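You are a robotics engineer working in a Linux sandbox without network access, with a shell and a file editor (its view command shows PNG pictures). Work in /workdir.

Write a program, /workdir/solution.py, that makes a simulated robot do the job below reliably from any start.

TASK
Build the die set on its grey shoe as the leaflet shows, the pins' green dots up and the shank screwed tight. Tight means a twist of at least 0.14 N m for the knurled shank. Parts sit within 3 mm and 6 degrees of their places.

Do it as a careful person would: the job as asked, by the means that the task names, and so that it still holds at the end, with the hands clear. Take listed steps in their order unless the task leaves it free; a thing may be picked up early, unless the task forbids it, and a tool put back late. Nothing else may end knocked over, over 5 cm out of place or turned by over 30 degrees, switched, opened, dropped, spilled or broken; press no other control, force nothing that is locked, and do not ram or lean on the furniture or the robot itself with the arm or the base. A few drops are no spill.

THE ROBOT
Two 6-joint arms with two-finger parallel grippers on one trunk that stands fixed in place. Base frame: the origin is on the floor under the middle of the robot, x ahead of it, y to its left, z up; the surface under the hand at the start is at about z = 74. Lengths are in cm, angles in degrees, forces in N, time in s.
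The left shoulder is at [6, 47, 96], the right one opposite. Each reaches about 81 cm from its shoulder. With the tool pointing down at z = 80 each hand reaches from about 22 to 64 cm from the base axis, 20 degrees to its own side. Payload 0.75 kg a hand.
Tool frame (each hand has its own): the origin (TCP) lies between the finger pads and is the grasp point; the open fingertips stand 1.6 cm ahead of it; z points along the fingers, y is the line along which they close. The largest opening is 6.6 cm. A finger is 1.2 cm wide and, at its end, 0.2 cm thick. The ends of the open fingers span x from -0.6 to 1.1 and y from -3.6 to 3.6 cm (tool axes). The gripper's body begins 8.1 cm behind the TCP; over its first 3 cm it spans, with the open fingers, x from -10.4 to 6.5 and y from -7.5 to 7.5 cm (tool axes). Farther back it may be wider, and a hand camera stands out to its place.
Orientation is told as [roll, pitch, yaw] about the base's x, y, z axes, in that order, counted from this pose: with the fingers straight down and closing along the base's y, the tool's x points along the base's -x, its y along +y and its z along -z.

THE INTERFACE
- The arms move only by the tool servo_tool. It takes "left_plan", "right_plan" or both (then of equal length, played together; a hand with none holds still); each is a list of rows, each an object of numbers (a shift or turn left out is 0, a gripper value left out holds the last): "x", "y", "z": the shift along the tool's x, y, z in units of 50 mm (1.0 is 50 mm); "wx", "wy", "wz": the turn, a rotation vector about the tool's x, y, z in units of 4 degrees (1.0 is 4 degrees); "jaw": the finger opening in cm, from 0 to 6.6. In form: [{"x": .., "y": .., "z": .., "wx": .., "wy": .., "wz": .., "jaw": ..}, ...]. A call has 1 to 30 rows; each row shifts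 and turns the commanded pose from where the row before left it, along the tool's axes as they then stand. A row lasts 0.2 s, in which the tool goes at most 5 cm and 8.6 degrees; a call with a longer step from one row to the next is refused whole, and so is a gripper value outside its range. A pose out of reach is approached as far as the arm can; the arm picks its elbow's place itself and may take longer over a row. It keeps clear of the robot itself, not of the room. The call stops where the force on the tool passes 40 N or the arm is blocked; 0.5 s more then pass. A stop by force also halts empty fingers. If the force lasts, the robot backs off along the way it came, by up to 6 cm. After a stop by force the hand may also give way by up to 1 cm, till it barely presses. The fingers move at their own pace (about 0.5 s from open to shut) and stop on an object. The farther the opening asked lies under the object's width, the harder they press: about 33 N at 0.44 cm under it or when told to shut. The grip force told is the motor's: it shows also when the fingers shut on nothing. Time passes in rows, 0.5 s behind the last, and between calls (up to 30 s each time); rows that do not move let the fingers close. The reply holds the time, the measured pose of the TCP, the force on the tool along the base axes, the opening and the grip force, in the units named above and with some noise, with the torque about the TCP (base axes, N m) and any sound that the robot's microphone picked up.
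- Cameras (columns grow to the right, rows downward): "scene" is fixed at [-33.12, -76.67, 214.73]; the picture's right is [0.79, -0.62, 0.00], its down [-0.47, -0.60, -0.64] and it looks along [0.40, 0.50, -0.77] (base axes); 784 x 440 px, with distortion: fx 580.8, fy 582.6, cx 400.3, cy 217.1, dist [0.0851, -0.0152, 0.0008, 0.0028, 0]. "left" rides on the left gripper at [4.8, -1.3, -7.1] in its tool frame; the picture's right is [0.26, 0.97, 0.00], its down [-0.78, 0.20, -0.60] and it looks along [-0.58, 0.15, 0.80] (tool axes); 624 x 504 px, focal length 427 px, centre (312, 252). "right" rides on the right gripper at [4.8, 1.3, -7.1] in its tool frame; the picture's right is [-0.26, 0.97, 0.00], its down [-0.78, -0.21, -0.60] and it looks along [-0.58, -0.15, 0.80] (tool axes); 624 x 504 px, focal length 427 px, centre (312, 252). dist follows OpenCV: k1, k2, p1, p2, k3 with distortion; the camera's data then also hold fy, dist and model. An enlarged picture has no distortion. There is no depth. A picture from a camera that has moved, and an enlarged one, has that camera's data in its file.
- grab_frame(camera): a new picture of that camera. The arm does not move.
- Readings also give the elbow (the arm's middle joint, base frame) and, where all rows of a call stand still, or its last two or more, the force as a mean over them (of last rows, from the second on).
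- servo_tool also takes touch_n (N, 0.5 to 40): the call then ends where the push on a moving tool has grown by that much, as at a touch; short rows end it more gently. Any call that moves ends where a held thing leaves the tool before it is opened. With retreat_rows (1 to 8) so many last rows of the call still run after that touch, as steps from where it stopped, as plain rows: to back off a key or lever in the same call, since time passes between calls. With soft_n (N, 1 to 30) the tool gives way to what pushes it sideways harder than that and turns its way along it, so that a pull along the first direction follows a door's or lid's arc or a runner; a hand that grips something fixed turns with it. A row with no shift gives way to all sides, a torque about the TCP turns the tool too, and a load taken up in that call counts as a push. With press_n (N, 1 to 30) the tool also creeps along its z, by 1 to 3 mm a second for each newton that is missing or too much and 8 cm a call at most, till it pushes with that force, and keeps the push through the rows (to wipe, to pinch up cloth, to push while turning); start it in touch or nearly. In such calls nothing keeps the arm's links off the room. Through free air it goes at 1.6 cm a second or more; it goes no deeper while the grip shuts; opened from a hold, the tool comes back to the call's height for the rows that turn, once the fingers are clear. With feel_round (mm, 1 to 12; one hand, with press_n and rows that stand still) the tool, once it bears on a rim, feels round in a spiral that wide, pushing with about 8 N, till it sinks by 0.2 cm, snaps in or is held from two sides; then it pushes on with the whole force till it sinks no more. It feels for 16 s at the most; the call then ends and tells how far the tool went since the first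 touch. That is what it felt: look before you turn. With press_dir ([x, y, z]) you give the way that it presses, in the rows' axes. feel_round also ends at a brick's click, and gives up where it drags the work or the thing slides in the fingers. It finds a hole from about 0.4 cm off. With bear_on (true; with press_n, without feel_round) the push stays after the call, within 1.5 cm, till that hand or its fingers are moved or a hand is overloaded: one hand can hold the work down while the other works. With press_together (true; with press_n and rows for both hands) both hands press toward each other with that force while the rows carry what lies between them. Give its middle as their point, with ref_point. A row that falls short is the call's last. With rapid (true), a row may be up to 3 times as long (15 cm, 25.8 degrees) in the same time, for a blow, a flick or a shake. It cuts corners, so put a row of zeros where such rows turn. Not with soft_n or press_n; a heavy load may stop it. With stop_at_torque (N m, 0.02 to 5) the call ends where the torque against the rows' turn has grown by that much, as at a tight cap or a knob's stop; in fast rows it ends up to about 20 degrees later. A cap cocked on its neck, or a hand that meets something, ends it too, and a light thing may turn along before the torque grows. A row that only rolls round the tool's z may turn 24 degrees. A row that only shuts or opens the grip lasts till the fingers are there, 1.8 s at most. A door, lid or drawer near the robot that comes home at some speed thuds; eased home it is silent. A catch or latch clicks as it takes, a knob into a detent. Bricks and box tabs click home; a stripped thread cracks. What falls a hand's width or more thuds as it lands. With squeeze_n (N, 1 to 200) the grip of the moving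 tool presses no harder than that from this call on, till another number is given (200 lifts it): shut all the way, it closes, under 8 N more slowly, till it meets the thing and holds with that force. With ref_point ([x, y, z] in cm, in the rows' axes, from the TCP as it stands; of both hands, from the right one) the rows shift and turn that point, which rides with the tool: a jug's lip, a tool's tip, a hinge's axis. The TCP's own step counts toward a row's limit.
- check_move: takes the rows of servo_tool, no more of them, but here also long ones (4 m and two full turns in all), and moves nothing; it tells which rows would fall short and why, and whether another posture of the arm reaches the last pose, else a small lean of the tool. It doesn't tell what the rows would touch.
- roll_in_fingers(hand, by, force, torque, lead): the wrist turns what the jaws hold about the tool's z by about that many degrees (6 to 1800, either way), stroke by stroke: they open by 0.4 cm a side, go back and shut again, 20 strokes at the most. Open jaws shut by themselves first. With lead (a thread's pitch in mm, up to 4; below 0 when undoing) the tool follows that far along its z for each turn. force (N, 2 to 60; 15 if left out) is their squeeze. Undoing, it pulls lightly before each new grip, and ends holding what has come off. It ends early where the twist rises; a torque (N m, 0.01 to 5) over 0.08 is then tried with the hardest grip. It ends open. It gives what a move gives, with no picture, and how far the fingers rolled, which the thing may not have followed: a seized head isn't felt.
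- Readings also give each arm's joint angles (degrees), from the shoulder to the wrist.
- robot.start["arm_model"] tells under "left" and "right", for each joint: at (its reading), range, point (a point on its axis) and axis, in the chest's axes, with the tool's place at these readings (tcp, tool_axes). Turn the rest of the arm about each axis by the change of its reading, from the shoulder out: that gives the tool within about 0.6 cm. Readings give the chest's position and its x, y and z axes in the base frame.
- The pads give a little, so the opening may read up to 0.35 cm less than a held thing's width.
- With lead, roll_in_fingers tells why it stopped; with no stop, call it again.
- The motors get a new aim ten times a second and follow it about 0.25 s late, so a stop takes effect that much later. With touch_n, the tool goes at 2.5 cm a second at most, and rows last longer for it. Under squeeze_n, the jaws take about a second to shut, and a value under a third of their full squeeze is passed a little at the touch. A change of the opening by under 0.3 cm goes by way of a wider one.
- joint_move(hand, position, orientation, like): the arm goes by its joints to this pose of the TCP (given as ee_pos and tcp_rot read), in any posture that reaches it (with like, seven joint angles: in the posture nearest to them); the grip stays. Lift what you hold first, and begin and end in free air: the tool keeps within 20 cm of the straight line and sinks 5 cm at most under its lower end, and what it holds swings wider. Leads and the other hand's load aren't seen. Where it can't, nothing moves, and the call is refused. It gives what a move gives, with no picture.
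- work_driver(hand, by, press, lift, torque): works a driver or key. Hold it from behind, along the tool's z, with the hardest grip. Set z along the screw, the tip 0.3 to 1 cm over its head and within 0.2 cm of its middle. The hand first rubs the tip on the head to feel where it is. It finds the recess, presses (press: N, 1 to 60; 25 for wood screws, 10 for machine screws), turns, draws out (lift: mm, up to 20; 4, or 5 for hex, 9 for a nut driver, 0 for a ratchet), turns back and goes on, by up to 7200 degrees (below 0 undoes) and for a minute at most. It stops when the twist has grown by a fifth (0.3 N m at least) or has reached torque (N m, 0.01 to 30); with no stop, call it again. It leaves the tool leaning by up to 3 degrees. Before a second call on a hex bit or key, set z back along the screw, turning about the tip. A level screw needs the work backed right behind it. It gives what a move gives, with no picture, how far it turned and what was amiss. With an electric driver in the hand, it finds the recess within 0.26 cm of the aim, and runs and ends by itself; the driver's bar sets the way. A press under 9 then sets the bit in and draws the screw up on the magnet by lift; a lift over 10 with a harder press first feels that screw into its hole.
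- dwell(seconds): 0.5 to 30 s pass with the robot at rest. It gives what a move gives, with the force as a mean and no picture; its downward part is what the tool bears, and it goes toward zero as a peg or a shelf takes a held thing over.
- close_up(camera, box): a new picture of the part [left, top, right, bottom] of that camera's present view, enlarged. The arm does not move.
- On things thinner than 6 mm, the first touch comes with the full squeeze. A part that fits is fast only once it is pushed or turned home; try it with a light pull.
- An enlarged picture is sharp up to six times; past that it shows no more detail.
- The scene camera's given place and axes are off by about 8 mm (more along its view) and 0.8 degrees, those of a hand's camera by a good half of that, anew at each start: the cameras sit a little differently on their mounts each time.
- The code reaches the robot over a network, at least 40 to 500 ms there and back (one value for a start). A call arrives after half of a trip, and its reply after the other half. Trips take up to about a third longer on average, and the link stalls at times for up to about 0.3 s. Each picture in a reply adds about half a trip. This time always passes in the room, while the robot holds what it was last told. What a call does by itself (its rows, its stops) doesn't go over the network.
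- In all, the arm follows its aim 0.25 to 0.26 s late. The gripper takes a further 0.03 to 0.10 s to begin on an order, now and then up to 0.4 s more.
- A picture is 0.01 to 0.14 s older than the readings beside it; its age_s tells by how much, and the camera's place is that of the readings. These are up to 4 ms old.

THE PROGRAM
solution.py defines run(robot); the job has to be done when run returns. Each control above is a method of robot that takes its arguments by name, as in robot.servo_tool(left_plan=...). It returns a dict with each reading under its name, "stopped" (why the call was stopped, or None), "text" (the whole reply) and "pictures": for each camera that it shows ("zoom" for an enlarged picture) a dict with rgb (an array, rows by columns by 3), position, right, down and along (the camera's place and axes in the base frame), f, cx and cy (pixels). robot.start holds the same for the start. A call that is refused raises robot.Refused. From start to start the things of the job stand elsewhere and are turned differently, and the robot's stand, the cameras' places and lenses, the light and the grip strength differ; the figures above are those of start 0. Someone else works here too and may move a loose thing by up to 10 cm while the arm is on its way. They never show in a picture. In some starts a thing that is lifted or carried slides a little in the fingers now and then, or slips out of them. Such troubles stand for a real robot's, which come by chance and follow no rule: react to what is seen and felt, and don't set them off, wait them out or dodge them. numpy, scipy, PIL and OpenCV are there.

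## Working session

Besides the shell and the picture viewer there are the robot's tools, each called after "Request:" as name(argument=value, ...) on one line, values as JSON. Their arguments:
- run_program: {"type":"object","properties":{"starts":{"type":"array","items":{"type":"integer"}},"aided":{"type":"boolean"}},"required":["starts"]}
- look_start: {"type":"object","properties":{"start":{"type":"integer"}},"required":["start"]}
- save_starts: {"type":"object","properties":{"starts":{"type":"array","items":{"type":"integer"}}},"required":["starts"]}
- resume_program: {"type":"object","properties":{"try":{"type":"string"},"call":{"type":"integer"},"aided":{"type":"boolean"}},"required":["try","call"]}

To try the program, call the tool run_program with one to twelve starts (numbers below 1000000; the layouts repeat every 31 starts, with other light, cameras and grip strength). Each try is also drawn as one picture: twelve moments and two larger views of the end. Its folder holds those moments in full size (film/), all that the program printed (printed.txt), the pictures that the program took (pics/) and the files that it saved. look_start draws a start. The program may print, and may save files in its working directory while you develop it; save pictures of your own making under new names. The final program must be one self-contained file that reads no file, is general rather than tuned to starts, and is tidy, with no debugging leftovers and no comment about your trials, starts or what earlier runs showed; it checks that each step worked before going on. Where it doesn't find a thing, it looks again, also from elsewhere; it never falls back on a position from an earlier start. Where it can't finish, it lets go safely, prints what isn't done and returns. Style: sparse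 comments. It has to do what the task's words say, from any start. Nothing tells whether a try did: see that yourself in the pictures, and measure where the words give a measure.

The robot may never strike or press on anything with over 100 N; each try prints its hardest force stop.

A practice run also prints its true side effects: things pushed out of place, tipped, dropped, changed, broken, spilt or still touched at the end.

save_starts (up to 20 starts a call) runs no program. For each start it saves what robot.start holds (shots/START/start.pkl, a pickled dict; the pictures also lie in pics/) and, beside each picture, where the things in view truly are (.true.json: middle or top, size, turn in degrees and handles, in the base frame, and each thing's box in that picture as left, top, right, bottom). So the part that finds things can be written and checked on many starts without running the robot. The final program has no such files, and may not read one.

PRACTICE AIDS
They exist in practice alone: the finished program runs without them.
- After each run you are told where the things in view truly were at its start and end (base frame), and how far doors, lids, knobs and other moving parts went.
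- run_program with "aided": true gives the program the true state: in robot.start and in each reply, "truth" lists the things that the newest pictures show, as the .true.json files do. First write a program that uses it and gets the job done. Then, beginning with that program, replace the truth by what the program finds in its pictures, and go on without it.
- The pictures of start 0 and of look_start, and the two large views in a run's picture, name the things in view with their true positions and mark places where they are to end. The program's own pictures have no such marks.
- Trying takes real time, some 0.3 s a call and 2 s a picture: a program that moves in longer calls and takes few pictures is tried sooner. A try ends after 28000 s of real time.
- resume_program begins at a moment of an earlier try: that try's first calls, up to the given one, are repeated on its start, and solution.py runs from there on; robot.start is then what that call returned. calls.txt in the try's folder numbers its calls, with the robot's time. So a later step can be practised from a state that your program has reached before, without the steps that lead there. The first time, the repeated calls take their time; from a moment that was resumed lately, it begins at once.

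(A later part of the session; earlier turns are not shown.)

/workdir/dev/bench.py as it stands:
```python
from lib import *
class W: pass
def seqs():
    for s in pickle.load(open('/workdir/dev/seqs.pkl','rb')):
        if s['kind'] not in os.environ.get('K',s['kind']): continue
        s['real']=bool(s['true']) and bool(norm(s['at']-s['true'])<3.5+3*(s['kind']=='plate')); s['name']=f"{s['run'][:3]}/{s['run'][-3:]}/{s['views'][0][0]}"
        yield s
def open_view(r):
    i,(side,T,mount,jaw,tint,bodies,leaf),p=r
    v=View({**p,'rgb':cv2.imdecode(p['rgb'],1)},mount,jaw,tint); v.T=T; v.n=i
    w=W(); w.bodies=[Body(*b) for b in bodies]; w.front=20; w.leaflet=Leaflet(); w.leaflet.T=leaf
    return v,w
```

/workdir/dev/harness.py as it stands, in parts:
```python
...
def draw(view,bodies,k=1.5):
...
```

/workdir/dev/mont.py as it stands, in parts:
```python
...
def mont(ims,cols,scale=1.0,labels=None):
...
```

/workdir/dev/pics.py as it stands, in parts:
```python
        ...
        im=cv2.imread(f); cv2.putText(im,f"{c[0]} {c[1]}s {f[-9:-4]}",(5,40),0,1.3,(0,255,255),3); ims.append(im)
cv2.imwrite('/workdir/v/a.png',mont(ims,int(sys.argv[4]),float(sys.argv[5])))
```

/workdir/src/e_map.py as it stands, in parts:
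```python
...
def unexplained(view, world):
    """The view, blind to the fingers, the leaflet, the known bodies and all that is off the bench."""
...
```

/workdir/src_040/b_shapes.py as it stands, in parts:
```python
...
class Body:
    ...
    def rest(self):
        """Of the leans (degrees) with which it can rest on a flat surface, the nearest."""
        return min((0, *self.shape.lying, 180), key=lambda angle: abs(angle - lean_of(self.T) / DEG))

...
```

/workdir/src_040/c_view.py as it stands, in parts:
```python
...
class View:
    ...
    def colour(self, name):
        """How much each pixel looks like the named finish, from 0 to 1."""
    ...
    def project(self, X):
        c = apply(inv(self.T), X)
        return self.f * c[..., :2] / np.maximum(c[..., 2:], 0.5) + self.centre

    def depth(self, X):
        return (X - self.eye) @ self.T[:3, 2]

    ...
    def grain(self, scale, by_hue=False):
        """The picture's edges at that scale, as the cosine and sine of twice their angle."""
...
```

Request:
run_program(starts=[341,342,343,344,345,346,347,348,349,350,351,352], aided=true)

```text
start 341: the program ran to its end; ended at 3741 s after 996 calls; force stops 8, the hardest at 46 N; side effects: ds shank on the floor; picture: runs/043_start341/film.png
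truly, at the start (base frame, cm): passed pin middle [48.0, 40.1, 77.6], turned -26.0 degrees; die spring middle [39.1, 39.3, 75.1], turned -96.0 degrees; guide bush middle [28.8, 22.7, 75.0], turned 90.0 degrees; passed pin middle [52.4, 32.4, 77.6], turned 169.0 degrees; die spring middle [31.1, 14.5, 75.1], turned -161.0 degrees; guide bush middle [50.2, 26.3, 75.0], turned 126.0 degrees; die button middle [30.0, -8.9, 78.1], turned -88.0 degrees; stop post middle [30.4, -20.9, 78.6], turned -88.0 degrees; top plate middle [47.1, -17.5, 75.1], turned -136.0 degrees; round punch middle [51.2, -6.5, 76.4], turned -133.0 degrees; knurled shank middle [34.1, -30.7, 76.4], turned 62.0 degrees; punch holder middle [30.2, -14.9, 76.0], turned -88.0 degrees; die shoe middle [45.1, 10.5, 75.2], turned -90.0 degrees; leaflet middle [75.7, 14.5, 87.3], turned -96.0 degrees; spool carton middle [35.6, -50.5, 75.6], turned -87.0 degrees
truly, at the end (base frame, cm): passed pin middle [46.8, 16.1, 78.1], turned -56.0 degrees; guide bush middle [46.8, 16.1, 79.7], turned 101.0 degrees; passed pin middle [46.8, 4.9, 78.1], turned 139.0 degrees; die spring middle [46.8, 4.9, 77.6], turned -160.0 degrees; guide bush middle [46.8, 4.9, 79.7], turned 95.0 degrees; stop post middle [42.0, 10.5, 77.1], turned -60.0 degrees; top plate middle [46.8, 10.5, 80.4], turned -90.0 degrees; round punch middle [46.9, 10.5, 80.4], turned -151.0 degrees; knurled shank middle [29.8, 6.5, 1.7], turned 1.0 degrees; spool carton middle [35.6, -50.5, 75.6], turned -87.0 degrees; card box left inner wall middle [41.6, -62.6, 74.1], turned to 0.0 degrees (shut 90.0, open 0.0); card box left front ear middle [31.9, -70.0, 74.1], turned to 0.0 degrees (shut 90.0, open 0.0); card box left wall top middle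 [41.6, -66.0, 74.1], turned to 0.0 degrees (shut 90.0, open 0.0); card box left outer wall middle [41.6, -69.5, 74.1], turned to 0.0 degrees (shut 90.0, open 0.0); punch holder middle [30.2, -14.8, 76.0], turned -88.0 degrees
truly, parts that move: card box left inner wall turns from 90 (shut) to 0 (open) degrees: 0 at the start, 0 to 0 on the way, 0 at the end; card box left wall top turns from 90 (shut) to 0 (open) degrees: 0 at the start, 0 to 0 on the way, 0 at the end; card box left front ear turns from 90 (shut) to 0 (open) degrees: 0 at the start, 0 to 0 on the way, 0 at the end; card box left outer wall turns from 90 (shut) to 0 (open) degrees: 0 at the start, 0 to 0 on the way, 0 at the end
Setback: the button has slipped out of the hand.
Setback: the punch has slipped out of the hand.
Setback: the shank has slipped out of the hand.
Setback: the shank is not where it was.
Setback: no hand can take the shank.
Setback: the shank is not where it was.
Setback: the search has gone on for too long.
Setback: the search has gone on for too long.
Setback: the search has gone on for too long.
Setback: the search has gone on for too long.
Setback: the search has gone on for too long.
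Setback: the search has gone on for too long.
Setback: the search has gone on for too long.
Stopped, as the shank did not get to its place: the search has gone on for too long. Not done: shank, tightening the shank.

start 342: the program ran to its end; ended at 3796 s after 1038 calls; force stops 0; side effects: none; picture: runs/043_start342/film.png
truly, at the start (base frame, cm): passed pin middle [38.3, 28.0, 77.6], turned 21.0 degrees; die spring middle [62.4, 0.7, 75.1], turned -138.0 degrees; guide bush middle [32.1, 32.1, 75.0], turned -114.0 degrees; passed pin middle [63.4, 20.8, 77.6], turned -78.0 degrees; die spring middle [30.3, 18.8, 75.1], turned -122.0 degrees; guide bush middle [45.0, 26.2, 75.0], turned -61.0 degrees; die button middle [36.1, -6.0, 78.1], turned -90.0 degrees; stop post middle [36.1, -18.0, 78.6], turned -90.0 degrees; top plate middle [54.4, -11.6, 75.1], turned -144.0 degrees; round punch middle [42.5, -13.1, 76.4], turned -72.0 degrees; knurled shank middle [28.9, -9.7, 76.4], turned 124.0 degrees; punch holder middle [36.1, -12.0, 76.0], turned -90.0 degrees; die shoe middle [45.1, 10.5, 75.2], turned -90.0 degrees
truly, at the end (base frame, cm): passed pin middle [46.8, 16.1, 78.1], turned 13.0 degrees; guide bush middle [46.8, 16.1, 79.7], turned -123.0 degrees; passed pin middle [46.8, 4.9, 78.1], turned -101.0 degrees; guide bush middle [46.8, 4.9, 79.7], turned -85.0 degrees; stop post middle [42.0, 10.5, 77.1], turned -66.0 degrees; top plate middle [46.8, 10.6, 79.5], turned -90.0 degrees; round punch middle [46.7, 10.5, 79.5], turned -98.0 degrees; knurled shank middle [28.9, -9.7, 76.4], turned 124.0 degrees; spool carton middle [35.6, -50.5, 75.6], turned -87.0 degrees; card box left inner wall middle [41.6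, -62.6, 74.1], turned to 0.0 degrees (shut 90.0, open 0.0); card box left front ear middle [31.9, -70.0, 74.1], turned to 0.0 degrees (shut 90.0, open 0.0); card box left wall top middle [41.6, -66.0, 74.1], turned to 0.0 degrees (shut 90.0, open 0.0); card box left outer wall middle [41.6, -69.5, 74.1], turned to 0.0 degrees (shut 90.0, open 0.0)
truly, parts that move: card box left inner wall turns from 90 (shut) to 0 (open) degrees: 0 at the start, 0 to 0 on the way, 0 at the end; card box left front ear turns from 90 (shut) to 0 (open) degrees: 0 at the start, 0 to 0 on the way, 0 at the end; card box left wall top turns from 90 (shut) to 0 (open) degrees: 0 at the start, 0 to 0 on the way, 0 at the end; card box left outer wall turns from 90 (shut) to 0 (open) degrees: 0 at the start, 0 to 0 on the way, 0 at the end
Setback: the button has slipped out of the hand.
Setback: the post has slipped out of the hand.
Setback: the spring has slipped out of the hand.
Setback: the plate has slipped out of the hand.
Setback: no hand can take the punch.
Setback: no hand can take the punch.
Setback: no hand can take the punch.
Setback: no hand can take the punch.
Setback: no hand can take the punch.
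Setback: the search has gone on for too long.
Setback: the search has gone on for too long.
Setback: the search has gone on for too long.
Stopped, as the punch did not get to its place: the search has gone on for too long. Not done: punch, shank, tightening the shank.

start 343: the program ran to its end; ended at 1051 s after 606 calls; force stops 0; side effects: none; picture: runs/043_start343/film.png
truly, at the start (base frame, cm): passed pin middle [57.1, 9.7, 77.6], turned -83.0 degrees; die spring middle [42.2, -4.8, 75.1], turned -145.0 degrees; guide bush middle [52.2, 17.2, 75.0], turned 154.0 degrees; passed pin middle [22.3, 21.9, 77.6], turned -110.0 degrees; die spring middle [26.7, 30.7, 75.1], turned 177.0 degrees; guide bush middle [56.0, 26.0, 75.0], turned -26.0 degrees; die button middle [24.7, -3.8, 78.1], turned -71.0 degrees; stop post middle [28.6, -15.1, 78.6], turned -71.0 degrees; top plate middle [45.1, -19.6, 75.1], turned 93.0 degrees; round punch middle [23.4, 5.0, 76.4], turned -138.0 degrees; knurled shank middle [52.5, -17.3, 76.4], turned -152.0 degrees; punch holder middle [26.7, -9.4, 76.0], turned -71.0 degrees; die shoe middle [40.1, 10.5, 75.2], turned -90.0 degrees; spool carton middle [30.6, -50.5, 75.6], turned -87.0 degrees; leaflet middle [72.8, 3.5, 87.3], turned -92.0 degrees
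truly, at the end (base frame, cm): passed pin middle [41.7, 4.9, 78.1], turned -150.0 degrees; guide bush middle [41.7, 4.9, 79.7], turned 134.0 degrees; passed pin middle [41.8, 16.1, 78.1], turned -120.0 degrees; guide bush middle [41.9, 16.1, 79.7], turned -91.0 degrees; stop post middle [37.0, 10.5, 77.1], turned -47.0 degrees; top plate middle [41.8, 10.5, 80.4], turned 88.0 degrees; knurled shank middle [41.8, 10.5, 83.2], turned -121.0 degrees; spool carton middle [30.6, -50.5, 75.6], turned -87.0 degrees; card box left inner wall middle [36.6, -62.6, 74.1], turned to 0.0 degrees (shut 90.0, open 0.0); card box left wall top middle [36.6, -66.0, 74.1], turned to 0.0 degrees (shut 90.0, open 0.0); card box left front ear middle [26.9, -70.0, 74.1], turned to 0.0 degrees (shut 90.0, open 0.0); card box left outer wall middle [36.6, -69.5, 74.1], turned to 0.0 degrees (shut 90.0, open 0.0)
truly, parts that move: card box left inner wall turns from 90 (shut) to 0 (open) degrees: 0 at the start, 0 to 0 on the way, 0 at the end; card box left wall top turns from 90 (shut) to 0 (open) degrees: 0 at the start, 0 to 0 on the way, 0 at the end; card box left outer wall turns from 90 (shut) to 0 (open) degrees: 0 at the start, 0 to 0 on the way, 0 at the end; card box left front ear turns from 90 (shut) to 0 (open) degrees: 0 at the start, 0 to 0 on the way, 0 at the end
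Setback: the pin has slipped out of the hand.
Setback: the bush is not where it was.
Setback: the plate has slipped out of the hand.
Setback: the shank has slipped out of the hand.
The die set is built, and its shank is tightened with 0.23 N m.

start 344: the program ran to its end; ended at 3103 s after 811 calls; force stops 0; side effects: none; picture: runs/043_start344/film.png
truly, at the start (base frame, cm): passed pin middle [58.8, -6.9, 77.6], turned 38.0 degrees; die spring middle [61.3, 31.4, 75.1], turned 98.0 degrees; guide bush middle [62.0, 19.8, 75.0], turned 31.0 degrees; passed pin middle [58.2, 5.9, 77.6], turned 89.0 degrees; die spring middle [38.9, 40.8, 75.1], turned 55.0 degrees; guide bush middle [50.9, 24.2, 75.0], turned 25.0 degrees; die button middle [43.4, -4.9, 78.1], turned -94.0 degrees; stop post middle [42.5, -16.9, 78.6], turned -94.0 degrees; top plate middle [58.5, -19.4, 75.1], turned 2.0 degrees; round punch middle [43.6, -23.8, 76.4], turned 13.0 degrees; knurled shank middle [32.5, -17.6, 76.4], turned 126.0 degrees; punch holder middle [43.0, -10.9, 76.0], turned -94.0 degrees; die shoe middle [50.1, 10.5, 75.2], turned -90.0 degrees
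truly, at the end (base frame, cm): passed pin middle [51.8, 16.1, 78.1], turned 90.0 degrees; die spring middle [51.8, 4.9, 77.6], turned 66.0 degrees; guide bush middle [51.8, 4.9, 79.7], turned 13.0 degrees; passed pin middle [51.8, 4.9, 78.1], turned 88.0 degrees; die spring middle [51.8, 16.1, 77.6], turned 42.0 degrees; guide bush middle [51.8, 16.1, 79.7], turned 35.0 degrees; die button middle [51.8, 10.5, 76.6], turned -82.0 degrees; stop post middle [47.0, 10.5, 77.1], turned -51.0 degrees; top plate middle [51.8, 10.5, 80.4], turned 90.0 degrees; round punch middle [63.1, 7.9, 74.7], turned -131.0 degrees; spool carton middle [40.6, -50.5, 75.6], turned -87.0 degrees; card box left inner wall middle [46.6, -62.6, 74.1], turned to 0.0 degrees (shut 90.0, open 0.0); card box left front ear middle [36.9, -70.0, 74.1], turned to 0.0 degrees (shut 90.0, open 0.0); card box left wall top middle [46.6, -66.0, 74.1], turned to 0.0 degrees (shut 90.0, open 0.0)
truly, parts that move: card box left inner wall turns from 90 (shut) to 0 (open) degrees: 0 at the start, 0 to 0 on the way, 0 at the end; card box left front ear turns from 90 (shut) to 0 (open) degrees: 0 at the start, 0 to 0 on the way, 0 at the end; card box left wall top turns from 90 (shut) to 0 (open) degrees: 0 at the start, 0 to 0 on the way, 0 at the end
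Setback: the pin has slipped out of the hand.
Setback: the plate has slipped out of the hand.
Setback: the punch has slipped out of the hand.
Setback: no hand can take the punch.
Setback: no hand can take the punch.
Setback: no hand can take the punch.
Setback: no hand can take the punch.
Setback: no hand can take the punch.
Setback: no hand can take the punch.
Setback: no hand can take the punch.
Setback: no hand can take the punch.
Setback: the punch is not where it was.
Setback: the punch is not where it was.
Stopped, as the punch did not get to its place: the punch is not where it was. Not done: punch, shank, tightening the shank.

start 345: the program ran to its end; ended at 1475 s after 803 calls; force stops 0; side effects: none; picture: runs/043_start345/film.png
truly, at the start (base frame, cm): passed pin middle [57.9, 39.5, 77.6], turned 177.0 degrees; die spring middle [39.3, 30.2, 75.1], turned -52.0 degrees; guide bush middle [32.4, 4.4, 75.0], turned 52.0 degrees; passed pin middle [61.1, 10.8, 77.6], turned 174.0 degrees; die spring middle [62.5, 17.8, 75.1], turned 146.0 degrees; guide bush middle [50.9, 22.9, 75.0], turned -180.0 degrees; die button middle [39.9, -8.8, 78.1], turned -96.0 degrees; stop post middle [38.6, -20.7, 78.6], turned -96.0 degrees; top plate middle [60.7, -22.3, 75.1], turned -176.0 degrees; round punch middle [45.8, -14.0, 76.4], turned -177.0 degrees; knurled shank middle [34.9, 20.2, 76.4], turned -177.0 degrees; punch holder middle [39.3, -14.8, 76.0], turned -96.0 degrees; die shoe middle [45.1, 10.5, 75.2], turned -90.0 degrees
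truly, at the end (base frame, cm): passed pin middle [46.8, 16.1, 78.1], turned 157.0 degrees; guide bush middle [46.7, 4.9, 79.7], turned 66.0 degrees; passed pin middle [46.8, 4.9, 78.1], turned 156.0 degrees; die spring middle [46.8, 4.9, 77.6], turned 125.0 degrees; guide bush middle [46.9, 16.1, 79.7], turned -24.0 degrees; stop post middle [42.0, 10.5, 77.1], turned -69.0 degrees; top plate middle [46.8, 10.5, 80.4], turned -91.0 degrees; knurled shank middle [46.8, 10.5, 83.2], turned -172.0 degrees; spool carton middle [35.6, -50.5, 75.6], turned -87.0 degrees; card box left inner wall middle [41.6, -62.6, 74.1], turned to 0.0 degrees (shut 90.0, open 0.0); card box left wall top middle [41.6, -66.0, 74.1], turned to 0.0 degrees (shut 90.0, open 0.0); card box left front ear middle [31.9, -70.0, 74.1], turned to 0.0 degrees (shut 90.0, open 0.0); card box left outer wall middle [41.6, -69.5, 74.1], turned to 0.0 degrees (shut 90.0, open 0.0)
truly, parts that move: card box left inner wall turns from 90 (shut) to 0 (open) degrees: 0 at the start, 0 to 0 on the way, 0 at the end; card box left wall top turns from 90 (shut) to 0 (open) degrees: 0 at the start, 0 to 0 on the way, 0 at the end; card box left front ear turns from 90 (shut) to 0 (open) degrees: 0 at the start, 0 to 0 on the way, 0 at the end; card box left outer wall turns from 90 (shut) to 0 (open) degrees: 0 at the start, 0 to 0 on the way, 0 at the end
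Setback: the pin has slipped out of the hand.
Setback: the bush has slipped out of the hand.
Setback: the bush is not where it was.
Setback: the plate has slipped out of the hand.
Setback: the punch has slipped out of the hand.
The die set is built, and its shank is tightened with 0.24 N m.

start 346: the program ran to its end; ended at 1457 s after 759 calls; force stops 0; side effects: none; picture: runs/043_start346/film.png
truly, at the start (base frame, cm): passed pin middle [28.6, 20.9, 77.6], turned 129.0 degrees; die spring middle [40.3, -1.2, 75.1], turned 96.0 degrees; guide bush middle [25.5, 29.0, 75.0], turned 127.0 degrees; passed pin middle [57.8, 13.8, 77.6], turned 116.0 degrees; die spring middle [50.7, 30.3, 75.1], turned -137.0 degrees; guide bush middle [26.1, 45.7, 75.0], turned -49.0 degrees; die button middle [30.1, -4.2, 78.1], turned -91.0 degrees; stop post middle [29.8, -16.2, 78.6], turned -91.0 degrees; top plate middle [53.3, -5.7, 75.1], turned 50.0 degrees; round punch middle [27.6, 3.1, 76.4], turned -52.0 degrees; knurled shank middle [40.7, -20.5, 76.4], turned 124.0 degrees; punch holder middle [30.0, -10.2, 76.0], turned -91.0 degrees; die shoe middle [40.1, 15.5, 75.2], turned -90.0 degrees
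truly, at the end (base frame, cm): passed pin middle [41.8, 21.1, 78.1], turned 138.0 degrees; guide bush middle [41.7, 9.9, 79.7], turned 67.0 degrees; passed pin middle [41.7, 9.9, 78.1], turned 124.0 degrees; guide bush middle [41.9, 21.1, 79.7], turned -91.0 degrees; stop post middle [37.0, 15.5, 77.1], turned -89.0 degrees; top plate middle [41.8, 15.6, 80.4], turned 89.0 degrees; knurled shank middle [41.8, 15.6, 83.2], turned 160.0 degrees; spool carton middle [30.6, -45.5, 75.6], turned -87.0 degrees; card box left inner wall middle [36.6, -57.6, 74.1], turned to 0.0 degrees (shut 90.0, open 0.0); card box left wall top middle [36.6, -61.0, 74.1], turned to 0.0 degrees (shut 90.0, open 0.0); card box left front ear middle [26.9, -65.0, 74.1], turned to 0.0 degrees (shut 90.0, open 0.0); card box left outer wall middle [36.6, -64.5, 74.1], turned to 0.0 degrees (shut 90.0, open 0.0); card box left back ear middle [46.3, -65.0, 74.1], turned to 0.0 degrees (shut 90.0, open 0.0)
truly, parts that move: card box left inner wall turns from 90 (shut) to 0 (open) degrees: 0 at the start, 0 to 0 on the way, 0 at the end; card box left wall top turns from 90 (shut) to 0 (open) degrees: 0 at the start, 0 to 0 on the way, 0 at the end; card box left outer wall turns from 90 (shut) to 0 (open) degrees: 0 at the start, 0 to 0 on the way, 0 at the end; card box left back ear turns from 90 (shut) to 0 (open) degrees: 0 at the start, 0 to 0 on the way, 0 at the end; card box left front ear turns from 90 (shut) to 0 (open) degrees: 0 at the start, 0 to 0 on the way, 0 at the end
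Setback: the button has slipped out of the hand.
Setback: the pin has slipped out of the hand.
Setback: the pin has slid in the fingers.
Setback: the bush has slipped out of the hand.
Setback: the punch has slipped out of the hand.
Setback: no hand can take the punch.
Setback: the hand does not get to the punch.
The die set is built, and its shank is tightened with 0.21 N m.

start 347: the program ran to its end; ended at 1031 s after 638 calls; force stops 0; side effects: none; picture: runs/043_start347/film.png
truly, at the start (base frame, cm): passed pin middle [37.1, 33.9, 77.6], turned 122.0 degrees; guide bush middle [54.5, 41.2, 75.0], turned 68.0 degrees; passed pin middle [28.3, 14.9, 77.6], turned 14.0 degrees; die spring middle [52.0, 28.0, 75.1], turned 13.0 degrees; guide bush middle [51.9, 9.7, 75.0], turned -125.0 degrees; die button middle [25.2, -4.5, 78.1], turned -86.0 degrees; stop post middle [26.0, -16.5, 78.6], turned -86.0 degrees; top plate middle [45.9, -12.9, 75.1], turned 178.0 degrees; round punch middle [33.1, -1.2, 76.4], turned 97.0 degrees; knurled shank middle [43.9, 28.5, 76.4], turned -107.0 degrees; die shoe middle [40.1, 10.5, 75.2], turned -90.0 degrees; punch holder middle [25.6, -10.5, 76.0], turned -86.0 degrees; leaflet middle [76.0, 15.4, 87.3], turned -90.0 degrees
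truly, at the end (base frame, cm): passed pin middle [41.9, 16.1, 78.1], turned 125.0 degrees; die spring middle [41.8, 4.9, 77.6], turned 45.0 degrees; guide bush middle [41.9, 16.1, 79.7], turned 43.0 degrees; passed pin middle [41.7, 4.9, 78.1], turned 23.0 degrees; die spring middle [41.9, 16.1, 77.6], turned -3.0 degrees; guide bush middle [41.7, 4.9, 79.7], turned -135.0 degrees; stop post middle [37.0, 10.5, 77.1], turned -178.0 degrees; top plate middle [41.8, 10.5, 80.4], turned -92.0 degrees; knurled shank middle [41.8, 10.5, 83.2], turned 174.0 degrees; spool carton middle [30.6, -50.5, 75.6], turned -87.0 degrees; card box left inner wall middle [36.6, -62.6, 74.1], turned to 0.0 degrees (shut 90.0, open 0.0); card box left wall top middle [36.6, -66.0, 74.1], turned to 0.0 degrees (shut 90.0, open 0.0); card box left front ear middle [26.9, -70.0, 74.1], turned to 0.0 degrees (shut 90.0, open 0.0); card box left outer wall middle [36.6, -69.5, 74.1], turned to 0.0 degrees (shut 90.0, open 0.0)
truly, parts that move: card box left inner wall turns from 90 (shut) to 0 (open) degrees: 0 at the start, 0 to 0 on the way, 0 at the end; card box left wall top turns from 90 (shut) to 0 (open) degrees: 0 at the start, 0 to 0 on the way, 0 at the end; card box left outer wall turns from 90 (shut) to 0 (open) degrees: 0 at the start, 0 to 0 on the way, 0 at the end; card box left front ear turns from 90 (shut) to 0 (open) degrees: 0 at the start, 0 to 0 on the way, 0 at the end
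Setback: the post has slipped out of the hand.
Setback: the pin has slipped out of the hand.
Setback: the spring has slipped out of the hand.
The die set is built, and its shank is tightened with 0.26 N m.

start 348: the program ran to its end; ended at 853 s after 565 calls; force stops 0; side effects: none; picture: runs/043_start348/film.png
truly, at the start (base frame, cm): passed pin middle [26.9, 19.8, 77.6], turned -10.0 degrees; guide bush middle [48.7, 31.4, 75.0], turned -116.0 degrees; passed pin middle [47.6, 22.9, 77.6], turned 134.0 degrees; die spring middle [41.5, 27.3, 75.1], turned 35.0 degrees; guide bush middle [28.0, 31.7, 75.0], turned 101.0 degrees; die button middle [25.5, -1.9, 78.1], turned -98.0 degrees; stop post middle [23.8, -13.8, 78.6], turned -98.0 degrees; top plate middle [49.4, -2.2, 75.1], turned -95.0 degrees; round punch middle [44.7, -13.6, 76.4], turned -17.0 degrees; knurled shank middle [52.3, 10.4, 76.4], turned -107.0 degrees; punch holder middle [24.6, -7.9, 76.0], turned -98.0 degrees; die shoe middle [35.1, 10.5, 75.2], turned -90.0 degrees; leaflet middle [70.7, 12.0, 87.3], turned -88.0 degrees
truly, at the end (base frame, cm): passed pin middle [36.9, 16.1, 78.1], turned 0.0 degrees; guide bush middle [36.7, 4.9, 79.7], turned -145.0 degrees; passed pin middle [36.8, 4.9, 78.1], turned 111.0 degrees; die spring middle [36.9, 4.8, 77.6], turned 15.0 degrees; guide bush middle [36.9, 16.1, 79.7], turned 89.0 degrees; stop post middle [32.0, 10.5, 77.1], turned -70.0 degrees; top plate middle [36.8, 10.5, 80.4], turned -91.0 degrees; knurled shank middle [36.8, 10.5, 83.2], turned -110.0 degrees; spool carton middle [25.6, -50.5, 75.6], turned -87.0 degrees; card box left inner wall middle [31.6, -62.6, 74.1], turned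 to 0.0 degrees (shut 90.0, open 0.0); card box left wall top middle [31.6, -66.0, 74.1], turned to 0.0 degrees (shut 90.0, open 0.0); card box left outer wall middle [31.6, -69.5, 74.1], turned to 0.0 degrees (shut 90.0, open 0.0); card box left front ear middle [21.9, -70.0, 74.1], turned to 0.0 degrees (shut 90.0, open 0.0); card box left back ear middle [41.3, -70.0, 74.1], turned to 0.0 degrees (shut 90.0, open 0.0)
truly, parts that move: card box left inner wall turns from 90 (shut) to 0 (open) degrees: 0 at the start, 0 to 0 on the way, 0 at the end; card box left wall top turns from 90 (shut) to 0 (open) degrees: 0 at the start, 0 to 0 on the way, 0 at the end; card box left outer wall turns from 90 (shut) to 0 (open) degrees: 0 at the start, 0 to 0 on the way, 0 at the end; card box left back ear turns from 90 (shut) to 0 (open) degrees: 0 at the start, 0 to 0 on the way, 0 at the end; card box left front ear turns from 90 (shut) to 0 (open) degrees: 0 at the start, 0 to 0 on the way, 0 at the end
Setback: the post has slipped out of the hand.
Setback: the pin has slid in the fingers.
Setback: the shank has slipped out of the hand.
The die set is built, and its shank is tightened with 0.27 N m.

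start 349: the program ran to its end; ended at 1694 s after 884 calls; force stops 0; side effects: none; picture: runs/043_start349/film.png
truly, at the start (base frame, cm): passed pin middle [29.7, 17.1, 77.6], turned 107.0 degrees; die spring middle [53.3, 28.2, 75.1], turned -132.0 degrees; guide bush middle [35.6, 24.1, 75.0], turned 21.0 degrees; passed pin middle [49.1, 37.6, 77.6], turned -150.0 degrees; die spring middle [43.8, 25.2, 75.1], turned -125.0 degrees; guide bush middle [57.3, 15.1, 75.0], turned 116.0 degrees; die button middle [31.1, -2.1, 78.1], turned -87.0 degrees; stop post middle [31.8, -14.0, 78.6], turned -87.0 degrees; top plate middle [41.9, -9.3, 75.1], turned 99.0 degrees; round punch middle [28.1, -27.4, 76.4], turned 78.0 degrees; knurled shank middle [53.3, -17.0, 76.4], turned -72.0 degrees; punch holder middle [31.4, -8.0, 76.0], turned -87.0 degrees; die shoe middle [45.1, 10.5, 75.2], turned -90.0 degrees
truly, at the end (base frame, cm): passed pin middle [46.9, 16.1, 78.1], turned 91.0 degrees; die spring middle [46.8, 4.9, 77.6], turned -155.0 degrees; guide bush middle [46.9, 16.1, 79.7], turned 180.0 degrees; passed pin middle [46.7, 4.9, 78.1], turned 170.0 degrees; guide bush middle [46.7, 4.9, 79.7], turned 88.0 degrees; stop post middle [42.0, 10.5, 77.1], turned 67.0 degrees; top plate middle [46.8, 10.5, 80.4], turned 88.0 degrees; knurled shank middle [46.8, 10.5, 83.2], turned -34.0 degrees; spool carton middle [35.6, -50.5, 75.6], turned -87.0 degrees; card box left inner wall middle [41.6, -62.6, 74.1], turned to 0.0 degrees (shut 90.0, open 0.0); card box left front ear middle [31.9, -70.0, 74.1], turned to 0.0 degrees (shut 90.0, open 0.0); card box left wall top middle [41.6, -66.0, 74.1], turned to 0.0 degrees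 (shut 90.0, open 0.0); card box left outer wall middle [41.6, -69.5, 74.1], turned to 0.0 degrees (shut 90.0, open 0.0)
truly, parts that move: card box left inner wall turns from 90 (shut) to 0 (open) degrees: 0 at the start, 0 to 0 on the way, 0 at the end; card box left outer wall turns from 90 (shut) to 0 (open) degrees: 0 at the start, 0 to 0 on the way, 0 at the end; card box left back ear turns from 90 (shut) to 0 (open) degrees: 0 at the start, 0 to 0 on the way, 0 at the end; card box left front ear turns from 90 (shut) to 0 (open) degrees: 0 at the start, 0 to 0 on the way, 0 at the end; card box left wall top turns from 90 (shut) to 0 (open) degrees: 0 at the start, 0 to 0 on the way, 0 at the end
Setback: the button has slipped out of the hand.
Setback: the button is not where it was.
Setback: the button is not where it was.
Setback: the button is not where it was.
Setback: the button has slipped out of the hand.
Setback: the post has slipped out of the hand.
Setback: the pin has slipped out of the hand.
Setback: the bush has slipped out of the hand.
Setback: the plate has slipped out of the hand.
The die set is built, and its shank is tightened with 0.27 N m.

start 350: the program ran to its end; ended at 1952 s after 836 calls; force stops 0; side effects: none; picture: runs/043_start350/film.png
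truly, at the start (base frame, cm): passed pin middle [60.6, 22.3, 77.6], turned -86.0 degrees; die spring middle [28.0, 23.1, 75.1], turned 74.0 degrees; guide bush middle [39.5, 40.6, 75.0], turned 24.0 degrees; passed pin middle [45.4, 36.3, 77.6], turned -13.0 degrees; die spring middle [39.2, 24.2, 75.1], turned 67.0 degrees; guide bush middle [60.9, 28.4, 75.0], turned -55.0 degrees; die button middle [38.3, -11.0, 78.1], turned -63.0 degrees; stop post middle [43.8, -21.7, 78.6], turned -63.0 degrees; top plate middle [53.2, -11.6, 75.1], turned 88.0 degrees; round punch middle [55.0, 9.0, 76.4], turned 116.0 degrees; knurled shank middle [29.6, -13.1, 76.4], turned 83.0 degrees; punch holder middle [41.1, -16.4, 76.0], turned -63.0 degrees; die shoe middle [45.1, 10.5, 75.2], turned -90.0 degrees
truly, at the end (base frame, cm): passed pin middle [46.7, 4.9, 78.1], turned -116.0 degrees; guide bush middle [46.9, 16.1, 79.7], turned -2.0 degrees; passed pin middle [46.9, 16.1, 78.1], turned -32.0 degrees; guide bush middle [46.7, 4.9, 79.7], turned -86.0 degrees; top plate middle [46.8, 10.5, 80.4], turned 88.0 degrees; knurled shank middle [46.8, 10.5, 83.2], turned 127.0 degrees; spool carton middle [35.6, -50.5, 75.6], turned -87.0 degrees; card box left inner wall middle [41.6, -62.6, 74.1], turned to 0.0 degrees (shut 90.0, open 0.0); card box left front ear middle [31.9, -70.0, 74.1], turned to 0.0 degrees (shut 90.0, open 0.0); card box left wall top middle [41.6, -66.0, 74.1], turned to 0.0 degrees (shut 90.0, open 0.0); card box left outer wall middle [41.6, -69.5, 74.1], turned to 0.0 degrees (shut 90.0, open 0.0)
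truly, parts that move: card box left inner wall turns from 90 (shut) to 0 (open) degrees: 0 at the start, 0 to 0 on the way, 0 at the end; card box left front ear turns from 90 (shut) to 0 (open) degrees: 0 at the start, 0 to 0 on the way, 0 at the end; card box left outer wall turns from 90 (shut) to 0 (open) degrees: 0 at the start, 0 to 0 on the way, 0 at the end; card box left wall top turns from 90 (shut) to 0 (open) degrees: 0 at the start, 0 to 0 on the way, 0 at the end
Setback: the button is not where it was.
Setback: the spring has slipped out of the hand.
Setback: the plate has slipped out of the hand.
Setback: the shank has slipped out of the hand.
Setback: no hand can take the shank.
Setback: the hand does not get to the shank.
Setback: the hand does not get to the shank.
Setback: the hand does not get to the shank.
Setback: the shank is not where it was.
Setback: the hand does not get to the shank.
Setback: the hand does not get to the shank.
Setback: the shank is not where it was.
Setback: the hand does not get to the shank.
The die set is built, and its shank is tightened with 0.23 N m.

start 351: the program ran to its end; ended at 1849 s after 877 calls; force stops 0; side effects: none; picture: runs/043_start351/film.png
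truly, at the start (base frame, cm): passed pin middle [53.9, 12.8, 77.6], turned -14.0 degrees; die spring middle [30.0, 26.0, 75.1], turned 179.0 degrees; guide bush middle [29.4, 6.6, 75.0], turned -107.0 degrees; passed pin middle [37.5, 50.3, 77.6], turned -171.0 degrees; die spring middle [34.0, 37.7, 75.1], turned -70.0 degrees; guide bush middle [40.1, 28.9, 75.0], turned -174.0 degrees; die button middle [26.7, -0.8, 78.1], turned -91.0 degrees; top plate middle [55.0, -7.5, 75.1], turned 110.0 degrees; round punch middle [42.8, -15.8, 76.4], turned -22.0 degrees; knurled shank middle [42.7, -3.9, 76.4], turned -119.0 degrees; punch holder middle [26.6, -6.8, 76.0], turned -91.0 degrees; die shoe middle [40.1, 15.5, 75.2], turned -90.0 degrees; leaflet middle [69.6, 25.2, 87.3], turned -86.0 degrees
truly, at the end (base frame, cm): passed pin middle [41.7, 9.9, 78.1], turned -26.0 degrees; die spring middle [41.8, 10.0, 77.6], turned 176.0 degrees; guide bush middle [41.7, 9.9, 79.7], turned -88.0 degrees; passed pin middle [41.9, 21.1, 78.1], turned 118.0 degrees; guide bush middle [41.9, 21.1, 79.7], turned -177.0 degrees; stop post middle [37.0, 15.5, 77.1], turned -69.0 degrees; top plate middle [41.8, 15.5, 80.4], turned 88.0 degrees; knurled shank middle [41.8, 15.5, 83.2], turned -131.0 degrees; spool carton middle [30.6, -45.5, 75.6], turned -87.0 degrees; card box left inner wall middle [36.6, -57.6, 74.1], turned to 0.0 degrees (shut 90.0, open 0.0); card box left wall top middle [36.6, -61.0, 74.1], turned to 0.0 degrees (shut 90.0, open 0.0); card box left front ear middle [26.9, -65.0, 74.1], turned to 0.0 degrees (shut 90.0, open 0.0); card box left outer wall middle [36.6, -64.5, 74.1], turned to 0.0 degrees (shut 90.0, open 0.0)
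truly, parts that move: card box left inner wall turns from 90 (shut) to 0 (open) degrees: 0 at the start, 0 to 0 on the way, 0 at the end; card box left wall top turns from 90 (shut) to 0 (open) degrees: 0 at the start, 0 to 0 on the way, 0 at the end; card box left back ear turns from 90 (shut) to 0 (open) degrees: 0 at the start, 0 to 0 on the way, 0 at the end; card box left outer wall turns from 90 (shut) to 0 (open) degrees: 0 at the start, 0 to 0 on the way, 0 at the end; card box left front ear turns from 90 (shut) to 0 (open) degrees: 0 at the start, 0 to 0 on the way, 0 at the end
Setback: the button has slipped out of the hand.
Setback: the post has slipped out of the hand.
Setback: the post is not where it was.
Setback: the post is not where it was.
Setback: the pin has slipped out of the hand.
Setback: the spring has slipped out of the hand.
Setback: the punch has slipped out of the hand.
Setback: the shank has slipped out of the hand.
The die set is built, and its shank is tightened with 0.24 N m.

start 352: the program ran to its end; ended at 1062 s after 670 calls; force stops 0; side effects: none; picture: runs/043_start352/film.png
truly, at the start (base frame, cm): passed pin middle [41.2, -3.3, 77.6], turned 70.0 degrees; die spring middle [51.4, 24.9, 75.1], turned -95.0 degrees; guide bush middle [29.6, 47.9, 75.0], turned -63.0 degrees; passed pin middle [49.2, 19.1, 77.6], turned -88.0 degrees; die spring middle [50.5, 35.2, 75.1], turned -76.0 degrees; guide bush middle [37.5, 36.4, 75.0], turned -95.0 degrees; die button middle [30.8, -1.4, 78.1], turned -89.0 degrees; stop post middle [30.9, -13.4, 78.6], turned -89.0 degrees; top plate middle [49.0, -14.9, 75.1], turned -117.0 degrees; knurled shank middle [50.1, 7.7, 76.4], turned 58.0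 degrees; punch holder middle [30.8, -7.4, 76.0], turned -89.0 degrees; die shoe middle [40.1, 15.5, 75.2], turned -90.0 degrees; leaflet middle [72.3, 26.6, 87.3], turned -95.0 degrees
truly, at the end (base frame, cm): passed pin middle [41.7, 9.9, 78.1], turned 80.0 degrees; die spring middle [41.8, 9.9, 77.6], turned -121.0 degrees; guide bush middle [41.9, 21.1, 79.7], turned -91.0 degrees; passed pin middle [41.8, 21.1, 78.1], turned -96.0 degrees; die spring middle [41.9, 21.0, 77.6], turned -95.0 degrees; guide bush middle [41.7, 9.9, 79.7], turned -129.0 degrees; die button middle [41.8, 15.5, 76.6], turned -68.0 degrees; stop post middle [37.0, 15.5, 77.1], turned -55.0 degrees; top plate middle [41.8, 15.5, 80.4], turned -91.0 degrees; knurled shank middle [41.8, 15.5, 83.2], turned 165.0 degrees; spool carton middle [30.6, -45.5, 75.6], turned -87.0 degrees; card box left inner wall middle [36.6, -57.6, 74.1], turned to 0.0 degrees (shut 90.0, open 0.0); card box left wall top middle [36.6, -61.0, 74.1], turned to 0.0 degrees (shut 90.0, open 0.0); card box left front ear middle [26.9, -65.0, 74.1], turned to 0.0 degrees (shut 90.0, open 0.0); card box left outer wall middle [36.6, -64.5, 74.1], turned to 0.0 degrees (shut 90.0, open 0.0); card box left back ear middle [46.3, -65.0, 74.1], turned to 0.0 degrees (shut 90.0, open 0.0)
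truly, parts that move: card box left inner wall turns from 90 (shut) to 0 (open) degrees: 0 at the start, 0 to 0 on the way, 0 at the end; card box left wall top turns from 90 (shut) to 0 (open) degrees: 0 at the start, 0 to 0 on the way, 0 at the end; card box left outer wall turns from 90 (shut) to 0 (open) degrees: 0 at the start, 0 to 0 on the way, 0 at the end; card box left back ear turns from 90 (shut) to 0 (open) degrees: 0 at the start, 0 to 0 on the way, 0 at the end; card box left front ear turns from 90 (shut) to 0 (open) degrees: 0 at the start, 0 to 0 on the way, 0 at the end
Setback: the button has slipped out of the hand.
Setback: the post has slipped out of the hand.
Setback: the bush has slipped out of the hand.
Setback: the bush has slipped out of the hand.
The die set is built, and its shank is tightened with 0.26 N m.
```

```bash
cd /workdir; cat dev/d; f(){ dev/d runs/043_start$1 | grep -v -E "leads|torque grew" | sed -E 's/([0-9]\.[0-9]{2})[0-9]+/\1/g; s/np.float64//g' | cut -c1-150; }; echo "## 342"; f 342 | awk '/DROP plate/{p=1} p' | head -42
```

```text
#!/bin/bash
# d [run glob]: compact dbg
r=${1:-$(ls -d /workdir/runs/* | tail -1)}; [ -d "$r" ] || r=$(ls -d /workdir/runs/*$1 | tail -1)
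sed 's/array//g; s/np.float64//g; s/  */ /g; s/\[ /[/g; s/ \]/]/g' $r/dbg.txt
## 342
[405] DROP plate 7
[406] TROUBLE the plate has slipped out of the hand
[408] PIC right 2.8s shoe:0.86/0.82 holder:0.97/1.00 spring:0.78/0.92 spring:0.80/0.77 bush:0.79/0.84 bush:0.72/0.87 pin:0.76/0.87 pin:0.83/0.80 post:
[410] PIC right 2.6s shoe:0.78/0.83 holder:0.98/0.81 spring:0.87/1.00 spring:0.87/0.70 bush:0.73/0.83 bush:0.73/0.85 shank:0.74/0.77 pin:0.65/0.71 pin
[410] examine plate [48.84 -7.89 75.23] 5.36 0.94 ([48.5, -7.3, 75.2], [74.0, 76.3], 180, -156.0)
[412] PIC right 1.0s spring:0.87/0.96 bush:0.89/0.78 | absent []
[412] examine plate [48.8 -8.33 75.31] 7.79 0.89 ([48.5, -7.3, 75.2], [74.0, 76.3], 180, -156.0)
[414] PIC right 0.8s bush:0.72/0.91 shoe:0.92/1.00 | absent []
[414] examine plate [48.77 -8.12 75.86] 0.84 0.91 ([48.5, -7.3, 75.2], [74.0, 76.3], 180, -156.0)
[414] ===== plate right 4 0.0 [48.77 -8.12] 1 -> [29. 2. 74.] 0 16
[416] PIC right 1.9s plate:0.73/0.72 | absent []
[419] PIC right 1.9s plate:0.65/0.69 | absent []
[424] slide? 4.54 4.67
[424] PIC right 1.2s plate:0.46/0.73 | absent []
[426] slide? 5.06 5.12
[426] PIC right 1.3s plate:0.53/0.73 shoe:0.88/0.85 | absent []
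[431] slide? 5.95 6.08
[431] PIC right 1.1s plate:0.57/0.72 | absent []
[432] sink 0 0.0 [0.01 -0.11 0.76] [-0.13 0.01] 13.9
[433] sink 2.5 0.0 [0.05 -0.1 0.69] [-0.13 0.01] 17.0
[434] sink 0 0.0 [0.08 -0.11 0.67] [-0.23 0.02] 21.9
[435] sink 2.5 0.0 [0.06 -0.09 0.67] [-0.24 -0.08] 17.9
[436] sink 2.0 None [0.06 -0.09 0.67] [-0.24 -0.08] 15.9
[437] slide? 6.31 6.3
[437] PIC right 0.6s plate:0.60/0.74 | absent []
[437] home 0 0.86 0.26 15.9 ([28.9, 2.7, 75.2], [74.0, 76.3], 180, -90.0)
[438] slide? 6.22 6.29
[438] PIC right 0.8s plate:0.60/0.74 | absent []
[439] sink 0 0.0 [0.08 -0.06 0.42] [-0.19 -0.32] 18.4
[440] sink 0 0.0 [0.08 -0.07 0.38] [-0.07 -0.03] 19.7
[441] sink 2.5 0.0 [0.07 -0.06 0.37] [-0.17 -0.03] 17.7
[442] sink 2.0 None [0.07 -0.06 0.37] [-0.17 -0.03] 16.3
[443] slide? 6.29 6.35
[443] SLID plate [0. -0.05 0.53 -0.16 -0.14 0.14] 0.63
[443] PIC right 0.6s plate:0.62/0.75 | absent []
[443] home 1 0.90 0.13 16.3 ([28.9, 2.7, 75.2], [74.0, 76.3], 180, -90.0)
[447] PIC right 0.7s plate:0.63/0.75 | absent []
[449] PIC right 1.1s holder:0.99/1.00 shoe:0.94/1.00 spring:0.77/0.93 bush:0.78/0.85 shank:0.86/0.79 pin:0.75/0.86 button:0.79/0.75 plate:0.84/0.74 | 
[451] PIC right 1.3s shoe:0.85/0.90 spring:0.86/0.79 bush:0.74/0.84 post:0.87/0.82 button:0.64/0.73 holder:0.94/0.95 | absent []
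[451] examine punch [42.78 -17.74 74.92] 82.98 0.81 not in truth
[453] PIC right 0.5s holder:0.95/1.00 | absent []
[453] examine punch [42.78 -17.74 74.92] 82.98 0.69 not in truth
```

```bash
cd /workdir; cat > dev/f <<'E'
#!/bin/bash
# f run from-regex lines
/workdir/dev/d /workdir/runs/$1 | grep -v -E "leads|torque grew|PIC|slide\?|sink" | sed -E 's/([0-9]\.[0-9]{1})[0-9]+( -?[0-9]+\.[0-9])[0-9]+( [0-9]+\.[0-9])[0-9]+\]/\1\2\3]/; s/([0-9]\.[0-9]{2})[0-9]+/\1/g; s/, \[[0-9., ]+\],/,/' | cut -c1-120 | awk "/$2/{p=1} p" | head -$3
E
chmod +x dev/f; echo "## 341"; dev/f 043_start341 "DROP shank" 26; echo "## 344"; dev/f 043_start344 "DROP punch" 8;  dev/f 043_start344 "DROP punch" 200 | grep -E "=====|TROUBLE the"; echo "## 350";  dev/f 043_start350 "DROP shank" 200 | awk '/examine/{e=$0;next} {if(e)print e; e=""; print}' | head -32
```

```text
## 341
[540] DROP shank 6
[541] TROUBLE the shank has slipped out of the hand
[545] examine shank [43.44 11.61 78.2] 112.64 0.50 ([29.8, 6.5, 1.7], [-1.0, 4.5], 110, 1.0)
[547] examine shank [41.35 13.6 78.06] 102.52 0.42 ([29.8, 6.5, 1.7], [-1.0, 4.5], 110, 1.0)
[549] examine shank [43.7 11.7 78.1] 110.39 0.65 ([29.8, 6.5, 1.7], [-1.0, 4.5], 110, 1.0)
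[551] examine shank [42.9 8.7 77.2] 43.80 0.36 ([29.8, 6.5, 1.7], [-1.0, 4.5], 110, 1.0)
[553] examine shank [46.4 11.3 78.2] 84.64 0.39 ([29.8, 6.5, 1.7], [-1.0, 4.5], 110, 1.0)
[555] examine shank [46.0 12.1 79.3] 76.76 0.57 ([29.8, 6.5, 1.7], [-1.0, 4.5], 110, 1.0)
[557] examine shank [43.4 16.7 78.1] 118.03 0.60 ([29.8, 6.5, 1.7], [-1.0, 4.5], 110, 1.0)
[559] examine shank [46.8 16.8 76.5] 68.62 0.24 ([29.8, 6.5, 1.7], [-1.0, 4.5], 110, 1.0)
[561] strained 0.1 [('shoe', 0.86, 0.47)]
[563] examine shank [41.6 6.1 79.3] 51.99 0.67 ([29.8, 6.5, 1.7], [-1.0, 4.5], 110, 1.0)
[565] examine shank [45.0 5.7 79.2] 48.43 0.35 ([29.8, 6.5, 1.7], [-1.0, 4.5], 110, 1.0)
[569] examine shank [43.7 16.4 78.2] 110.30 0.66 ([29.8, 6.5, 1.7], [-1.0, 4.5], 110, 1.0)
[571] examine shank [43.7 16.4 78.2] 110.30 0.63 ([29.8, 6.5, 1.7], [-1.0, 4.5], 110, 1.0)
[573] examine shank [44.0 16.4 78.2] 104.74 0.58 ([29.8, 6.5, 1.7], [-1.0, 4.5], 110, 1.0)
[577] examine shank [45.6 11.7 80.1] 69.62 0.70 ([29.8, 6.5, 1.7], [-1.0, 4.5], 110, 1.0)
[579] examine shank [46.5 11.9 78.2] 82.49 0.53 ([29.8, 6.5, 1.7], [-1.0, 4.5], 110, 1.0)
[581] examine shank [46.5 11.9 78.2] 82.49 0.57 ([29.8, 6.5, 1.7], [-1.0, 4.5], 110, 1.0)
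[583] examine shank [43.7 16.6 78.1] 112.53 0.56 ([29.8, 6.5, 1.7], [-1.0, 4.5], 110, 1.0)
[585] examine shank [44.1 16.8 78.1] 104.05 0.58 ([29.8, 6.5, 1.7], [-1.0, 4.5], 110, 1.0)
[587] examine shank [45.8 16.5 79.1] 70.88 0.59 ([29.8, 6.5, 1.7], [-1.0, 4.5], 110, 1.0)
[595] examine shank [19.7 24.38 75.74] 105.20 0.38 ([29.8, 6.5, 1.7], [-1.0, 4.5], 110, 1.0)
[597] examine shank [19.7 22.8 75.6] 104.61 0.35 ([29.8, 6.5, 1.7], [-1.0, 4.5], 110, 1.0)
[602] examine shank [19.9 -12.4 75.6] 108.16 0.27 ([29.8, 6.5, 1.7], [-1.0, 4.5], 110, 1.0)
[604] examine shank [19.9 -12.4 75.6] 108.16 0.20 ([29.8, 6.5, 1.7], [-1.0, 4.5], 110, 1.0)
## 344
[456] DROP punch 8
[457] TROUBLE the punch has slipped out of the hand
[459] strained 0.1 [('shoe', 0.74, 0.46)]
[461] examine punch [48.6 18.7 78.9] 23.57 0.56 ([63.1, 7.9, 74.7], 83, -131.0)
[463] examine punch [49.22 16.5 78.41] 131.95 0.46 ([63.1, 7.9, 74.7], 83, -131.0)
[465] examine punch [49.0 16.2 78.5] 45.33 0.55 ([63.1, 7.9, 74.7], 83, -131.0)
[465] TROUBLE no hand can take the punch
[467] strained 0.1 [('shoe', 0.76, 0.47)]
[457] TROUBLE the punch has slipped out of the hand
[774] ===== punch left 20 0.0 [47.16 12.41] 24 -> [51.7 11.6 77.8] 0 51
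[776] TROUBLE the punch is not where it was
[808] ===== punch left 40 0.0 [46.91 12.59] 20 -> [51.76 11.7 77.86] 0 84
[810] TROUBLE the punch is not where it was
## 350
[449] DROP shank 8
[450] TROUBLE the shank has slipped out of the hand
[466] examine shank [45.4 10.8 79.1] 69.94 0.80 ([29.9, -5.9, 75.8], 90, 108.0)
[468] strained 0.1 [('shoe', 0.93, 0.47)]
[468] examine shank [45.4 10.8 79.1] 69.94 0.80 ([29.9, -5.9, 75.8], 90, 108.0)
[468] TROUBLE no hand can take the shank
[512] examine shank [29.5 -6.2 76.1] 89.05 1.06 ([29.9, -5.9, 75.8], 90, 108.0)
[512] ===== shank right -44 0.0 [29.5 -6.2] 90 -> [29. 0. 74.] 0 54
[515] strained 0.1 [('holder', 0.79, 0.29)]
[515] strained 0.3 [('holder', 0.79, 0.28)]
[542] TROUBLE the hand does not get to the shank
[542] ===== shank right -44 0.0 [29.96 -6.24] 90 -> [31. 2. 74.] 0 60
[571] TROUBLE the hand does not get to the shank
[571] ===== shank left -44 0.0 [29.94 -6.19] 90 -> [29. 6. 74.] 0 63
[601] TROUBLE the hand does not get to the shank
[601] ===== shank left -44 0.0 [29.93 -6.21] 90 -> [29. 6. 74.] 0 67
[610] TROUBLE the shank is not where it was
[617] examine shank [29.6 -6.2 76.0] 90.45 1.04 ([29.9, -5.9, 75.8], 90, 108.0)
[617] ===== shank left -44 0.0 [29.66 -6.23] 90 -> [29. 6. 74.] 0 69
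[646] TROUBLE the hand does not get to the shank
[646] ===== shank left -44 0.0 [29.87 -6.22] 90 -> [27. 6. 74.] 0 79
[675] TROUBLE the hand does not get to the shank
[675] ===== shank right -48 m 0.0 [29.87 -6.16] 90 -> [29. 0. 74.] 0 101
[685] TROUBLE the shank is not where it was
[691] examine shank [29.6 -6.2 75.9] 88.84 1.11 ([29.9, -5.9, 75.8], 90, 108.0)
[691] ===== shank right -52 m 0.0 [29.62 -6.25] 90 -> [29. 0. 74.] 0 108
[720] TROUBLE the hand does not get to the shank
[720] ===== shank left -52 0.0 [29.79 -6.24] 90 -> [46.5 10.21 81.28] 0 129
[732] SLID shank [-0.25 -0.09 0.1 -0.22 0.74 0.4] 1.13
[742] entry [0.0 0.0 1.8] [-0.09 0.01] -6.9
[747] home 0 0.12 0.92 7.5 ([46.8, 10.5, 83.8], 0, 127.0)
[751] sits True [-0.1 0.1 0.1] 0.9 1.28 ([46.8, 10.5, 83.8], 0, 127.0)
```

```bash
cd /workdir; python3 dev/mkseq.py; sed -i "s#        if s\['kind'\] not in os.environ.get('K',s\['kind'\]): continue#        if s['kind'] not in os.environ.get('K',s['kind']) or not re.search(os.environ.get('R','.'),s['run']): continue#; 1i import re" dev/bench.py; cat > dev/t_ph.py <<'E'
from bench import *
ims=[]
for s in seqs():
    if s['real']: continue
    v,w=open_view(s['views'][min(1,len(s['views'])-1)]); rest=unexplained(v,w); at=s['at']
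    r=int(6*v.f/v.depth(at)); row=[]
    for img in (v.rgb*(.55+.45*rest.heed[...,None]),np.dstack([v.colour('black')*255,np.hypot(*rest.grain(1.))*255,rest.heed*80])):
        row.append(cv2.resize(cv2.getRectSubPix(draw(v,[],1,img=img),(2*r,2*r),tuple(map(float,v.project(at)))),(200,200),interpolation=cv2.INTER_AREA))
    im=np.hstack(row); cv2.putText(im,f"{s['name']} {s['kind']}",(2,12),0,.42,(0,255,255),1); ims.append(im)
print(len(ims)); cv2.imwrite('/workdir/v/a.png',mont(ims[::max(1,len(ims)//12)][:12],4,1))
E
K="shank punch" R=043 python3 dev/t_ph.py
```

```text
Counter({('button', False): 37, ('shank', False): 32, ('button', True): 29, ('punch', True): 27, ('shank', True): 26, ('pin', True): 24, ('spring', True): 22, ('post', True): 22, ('bush', True): 22, ('plate', True): 22, ('punch', False): 22, ('plate', False): 4, ('pin', False): 3})
41
```

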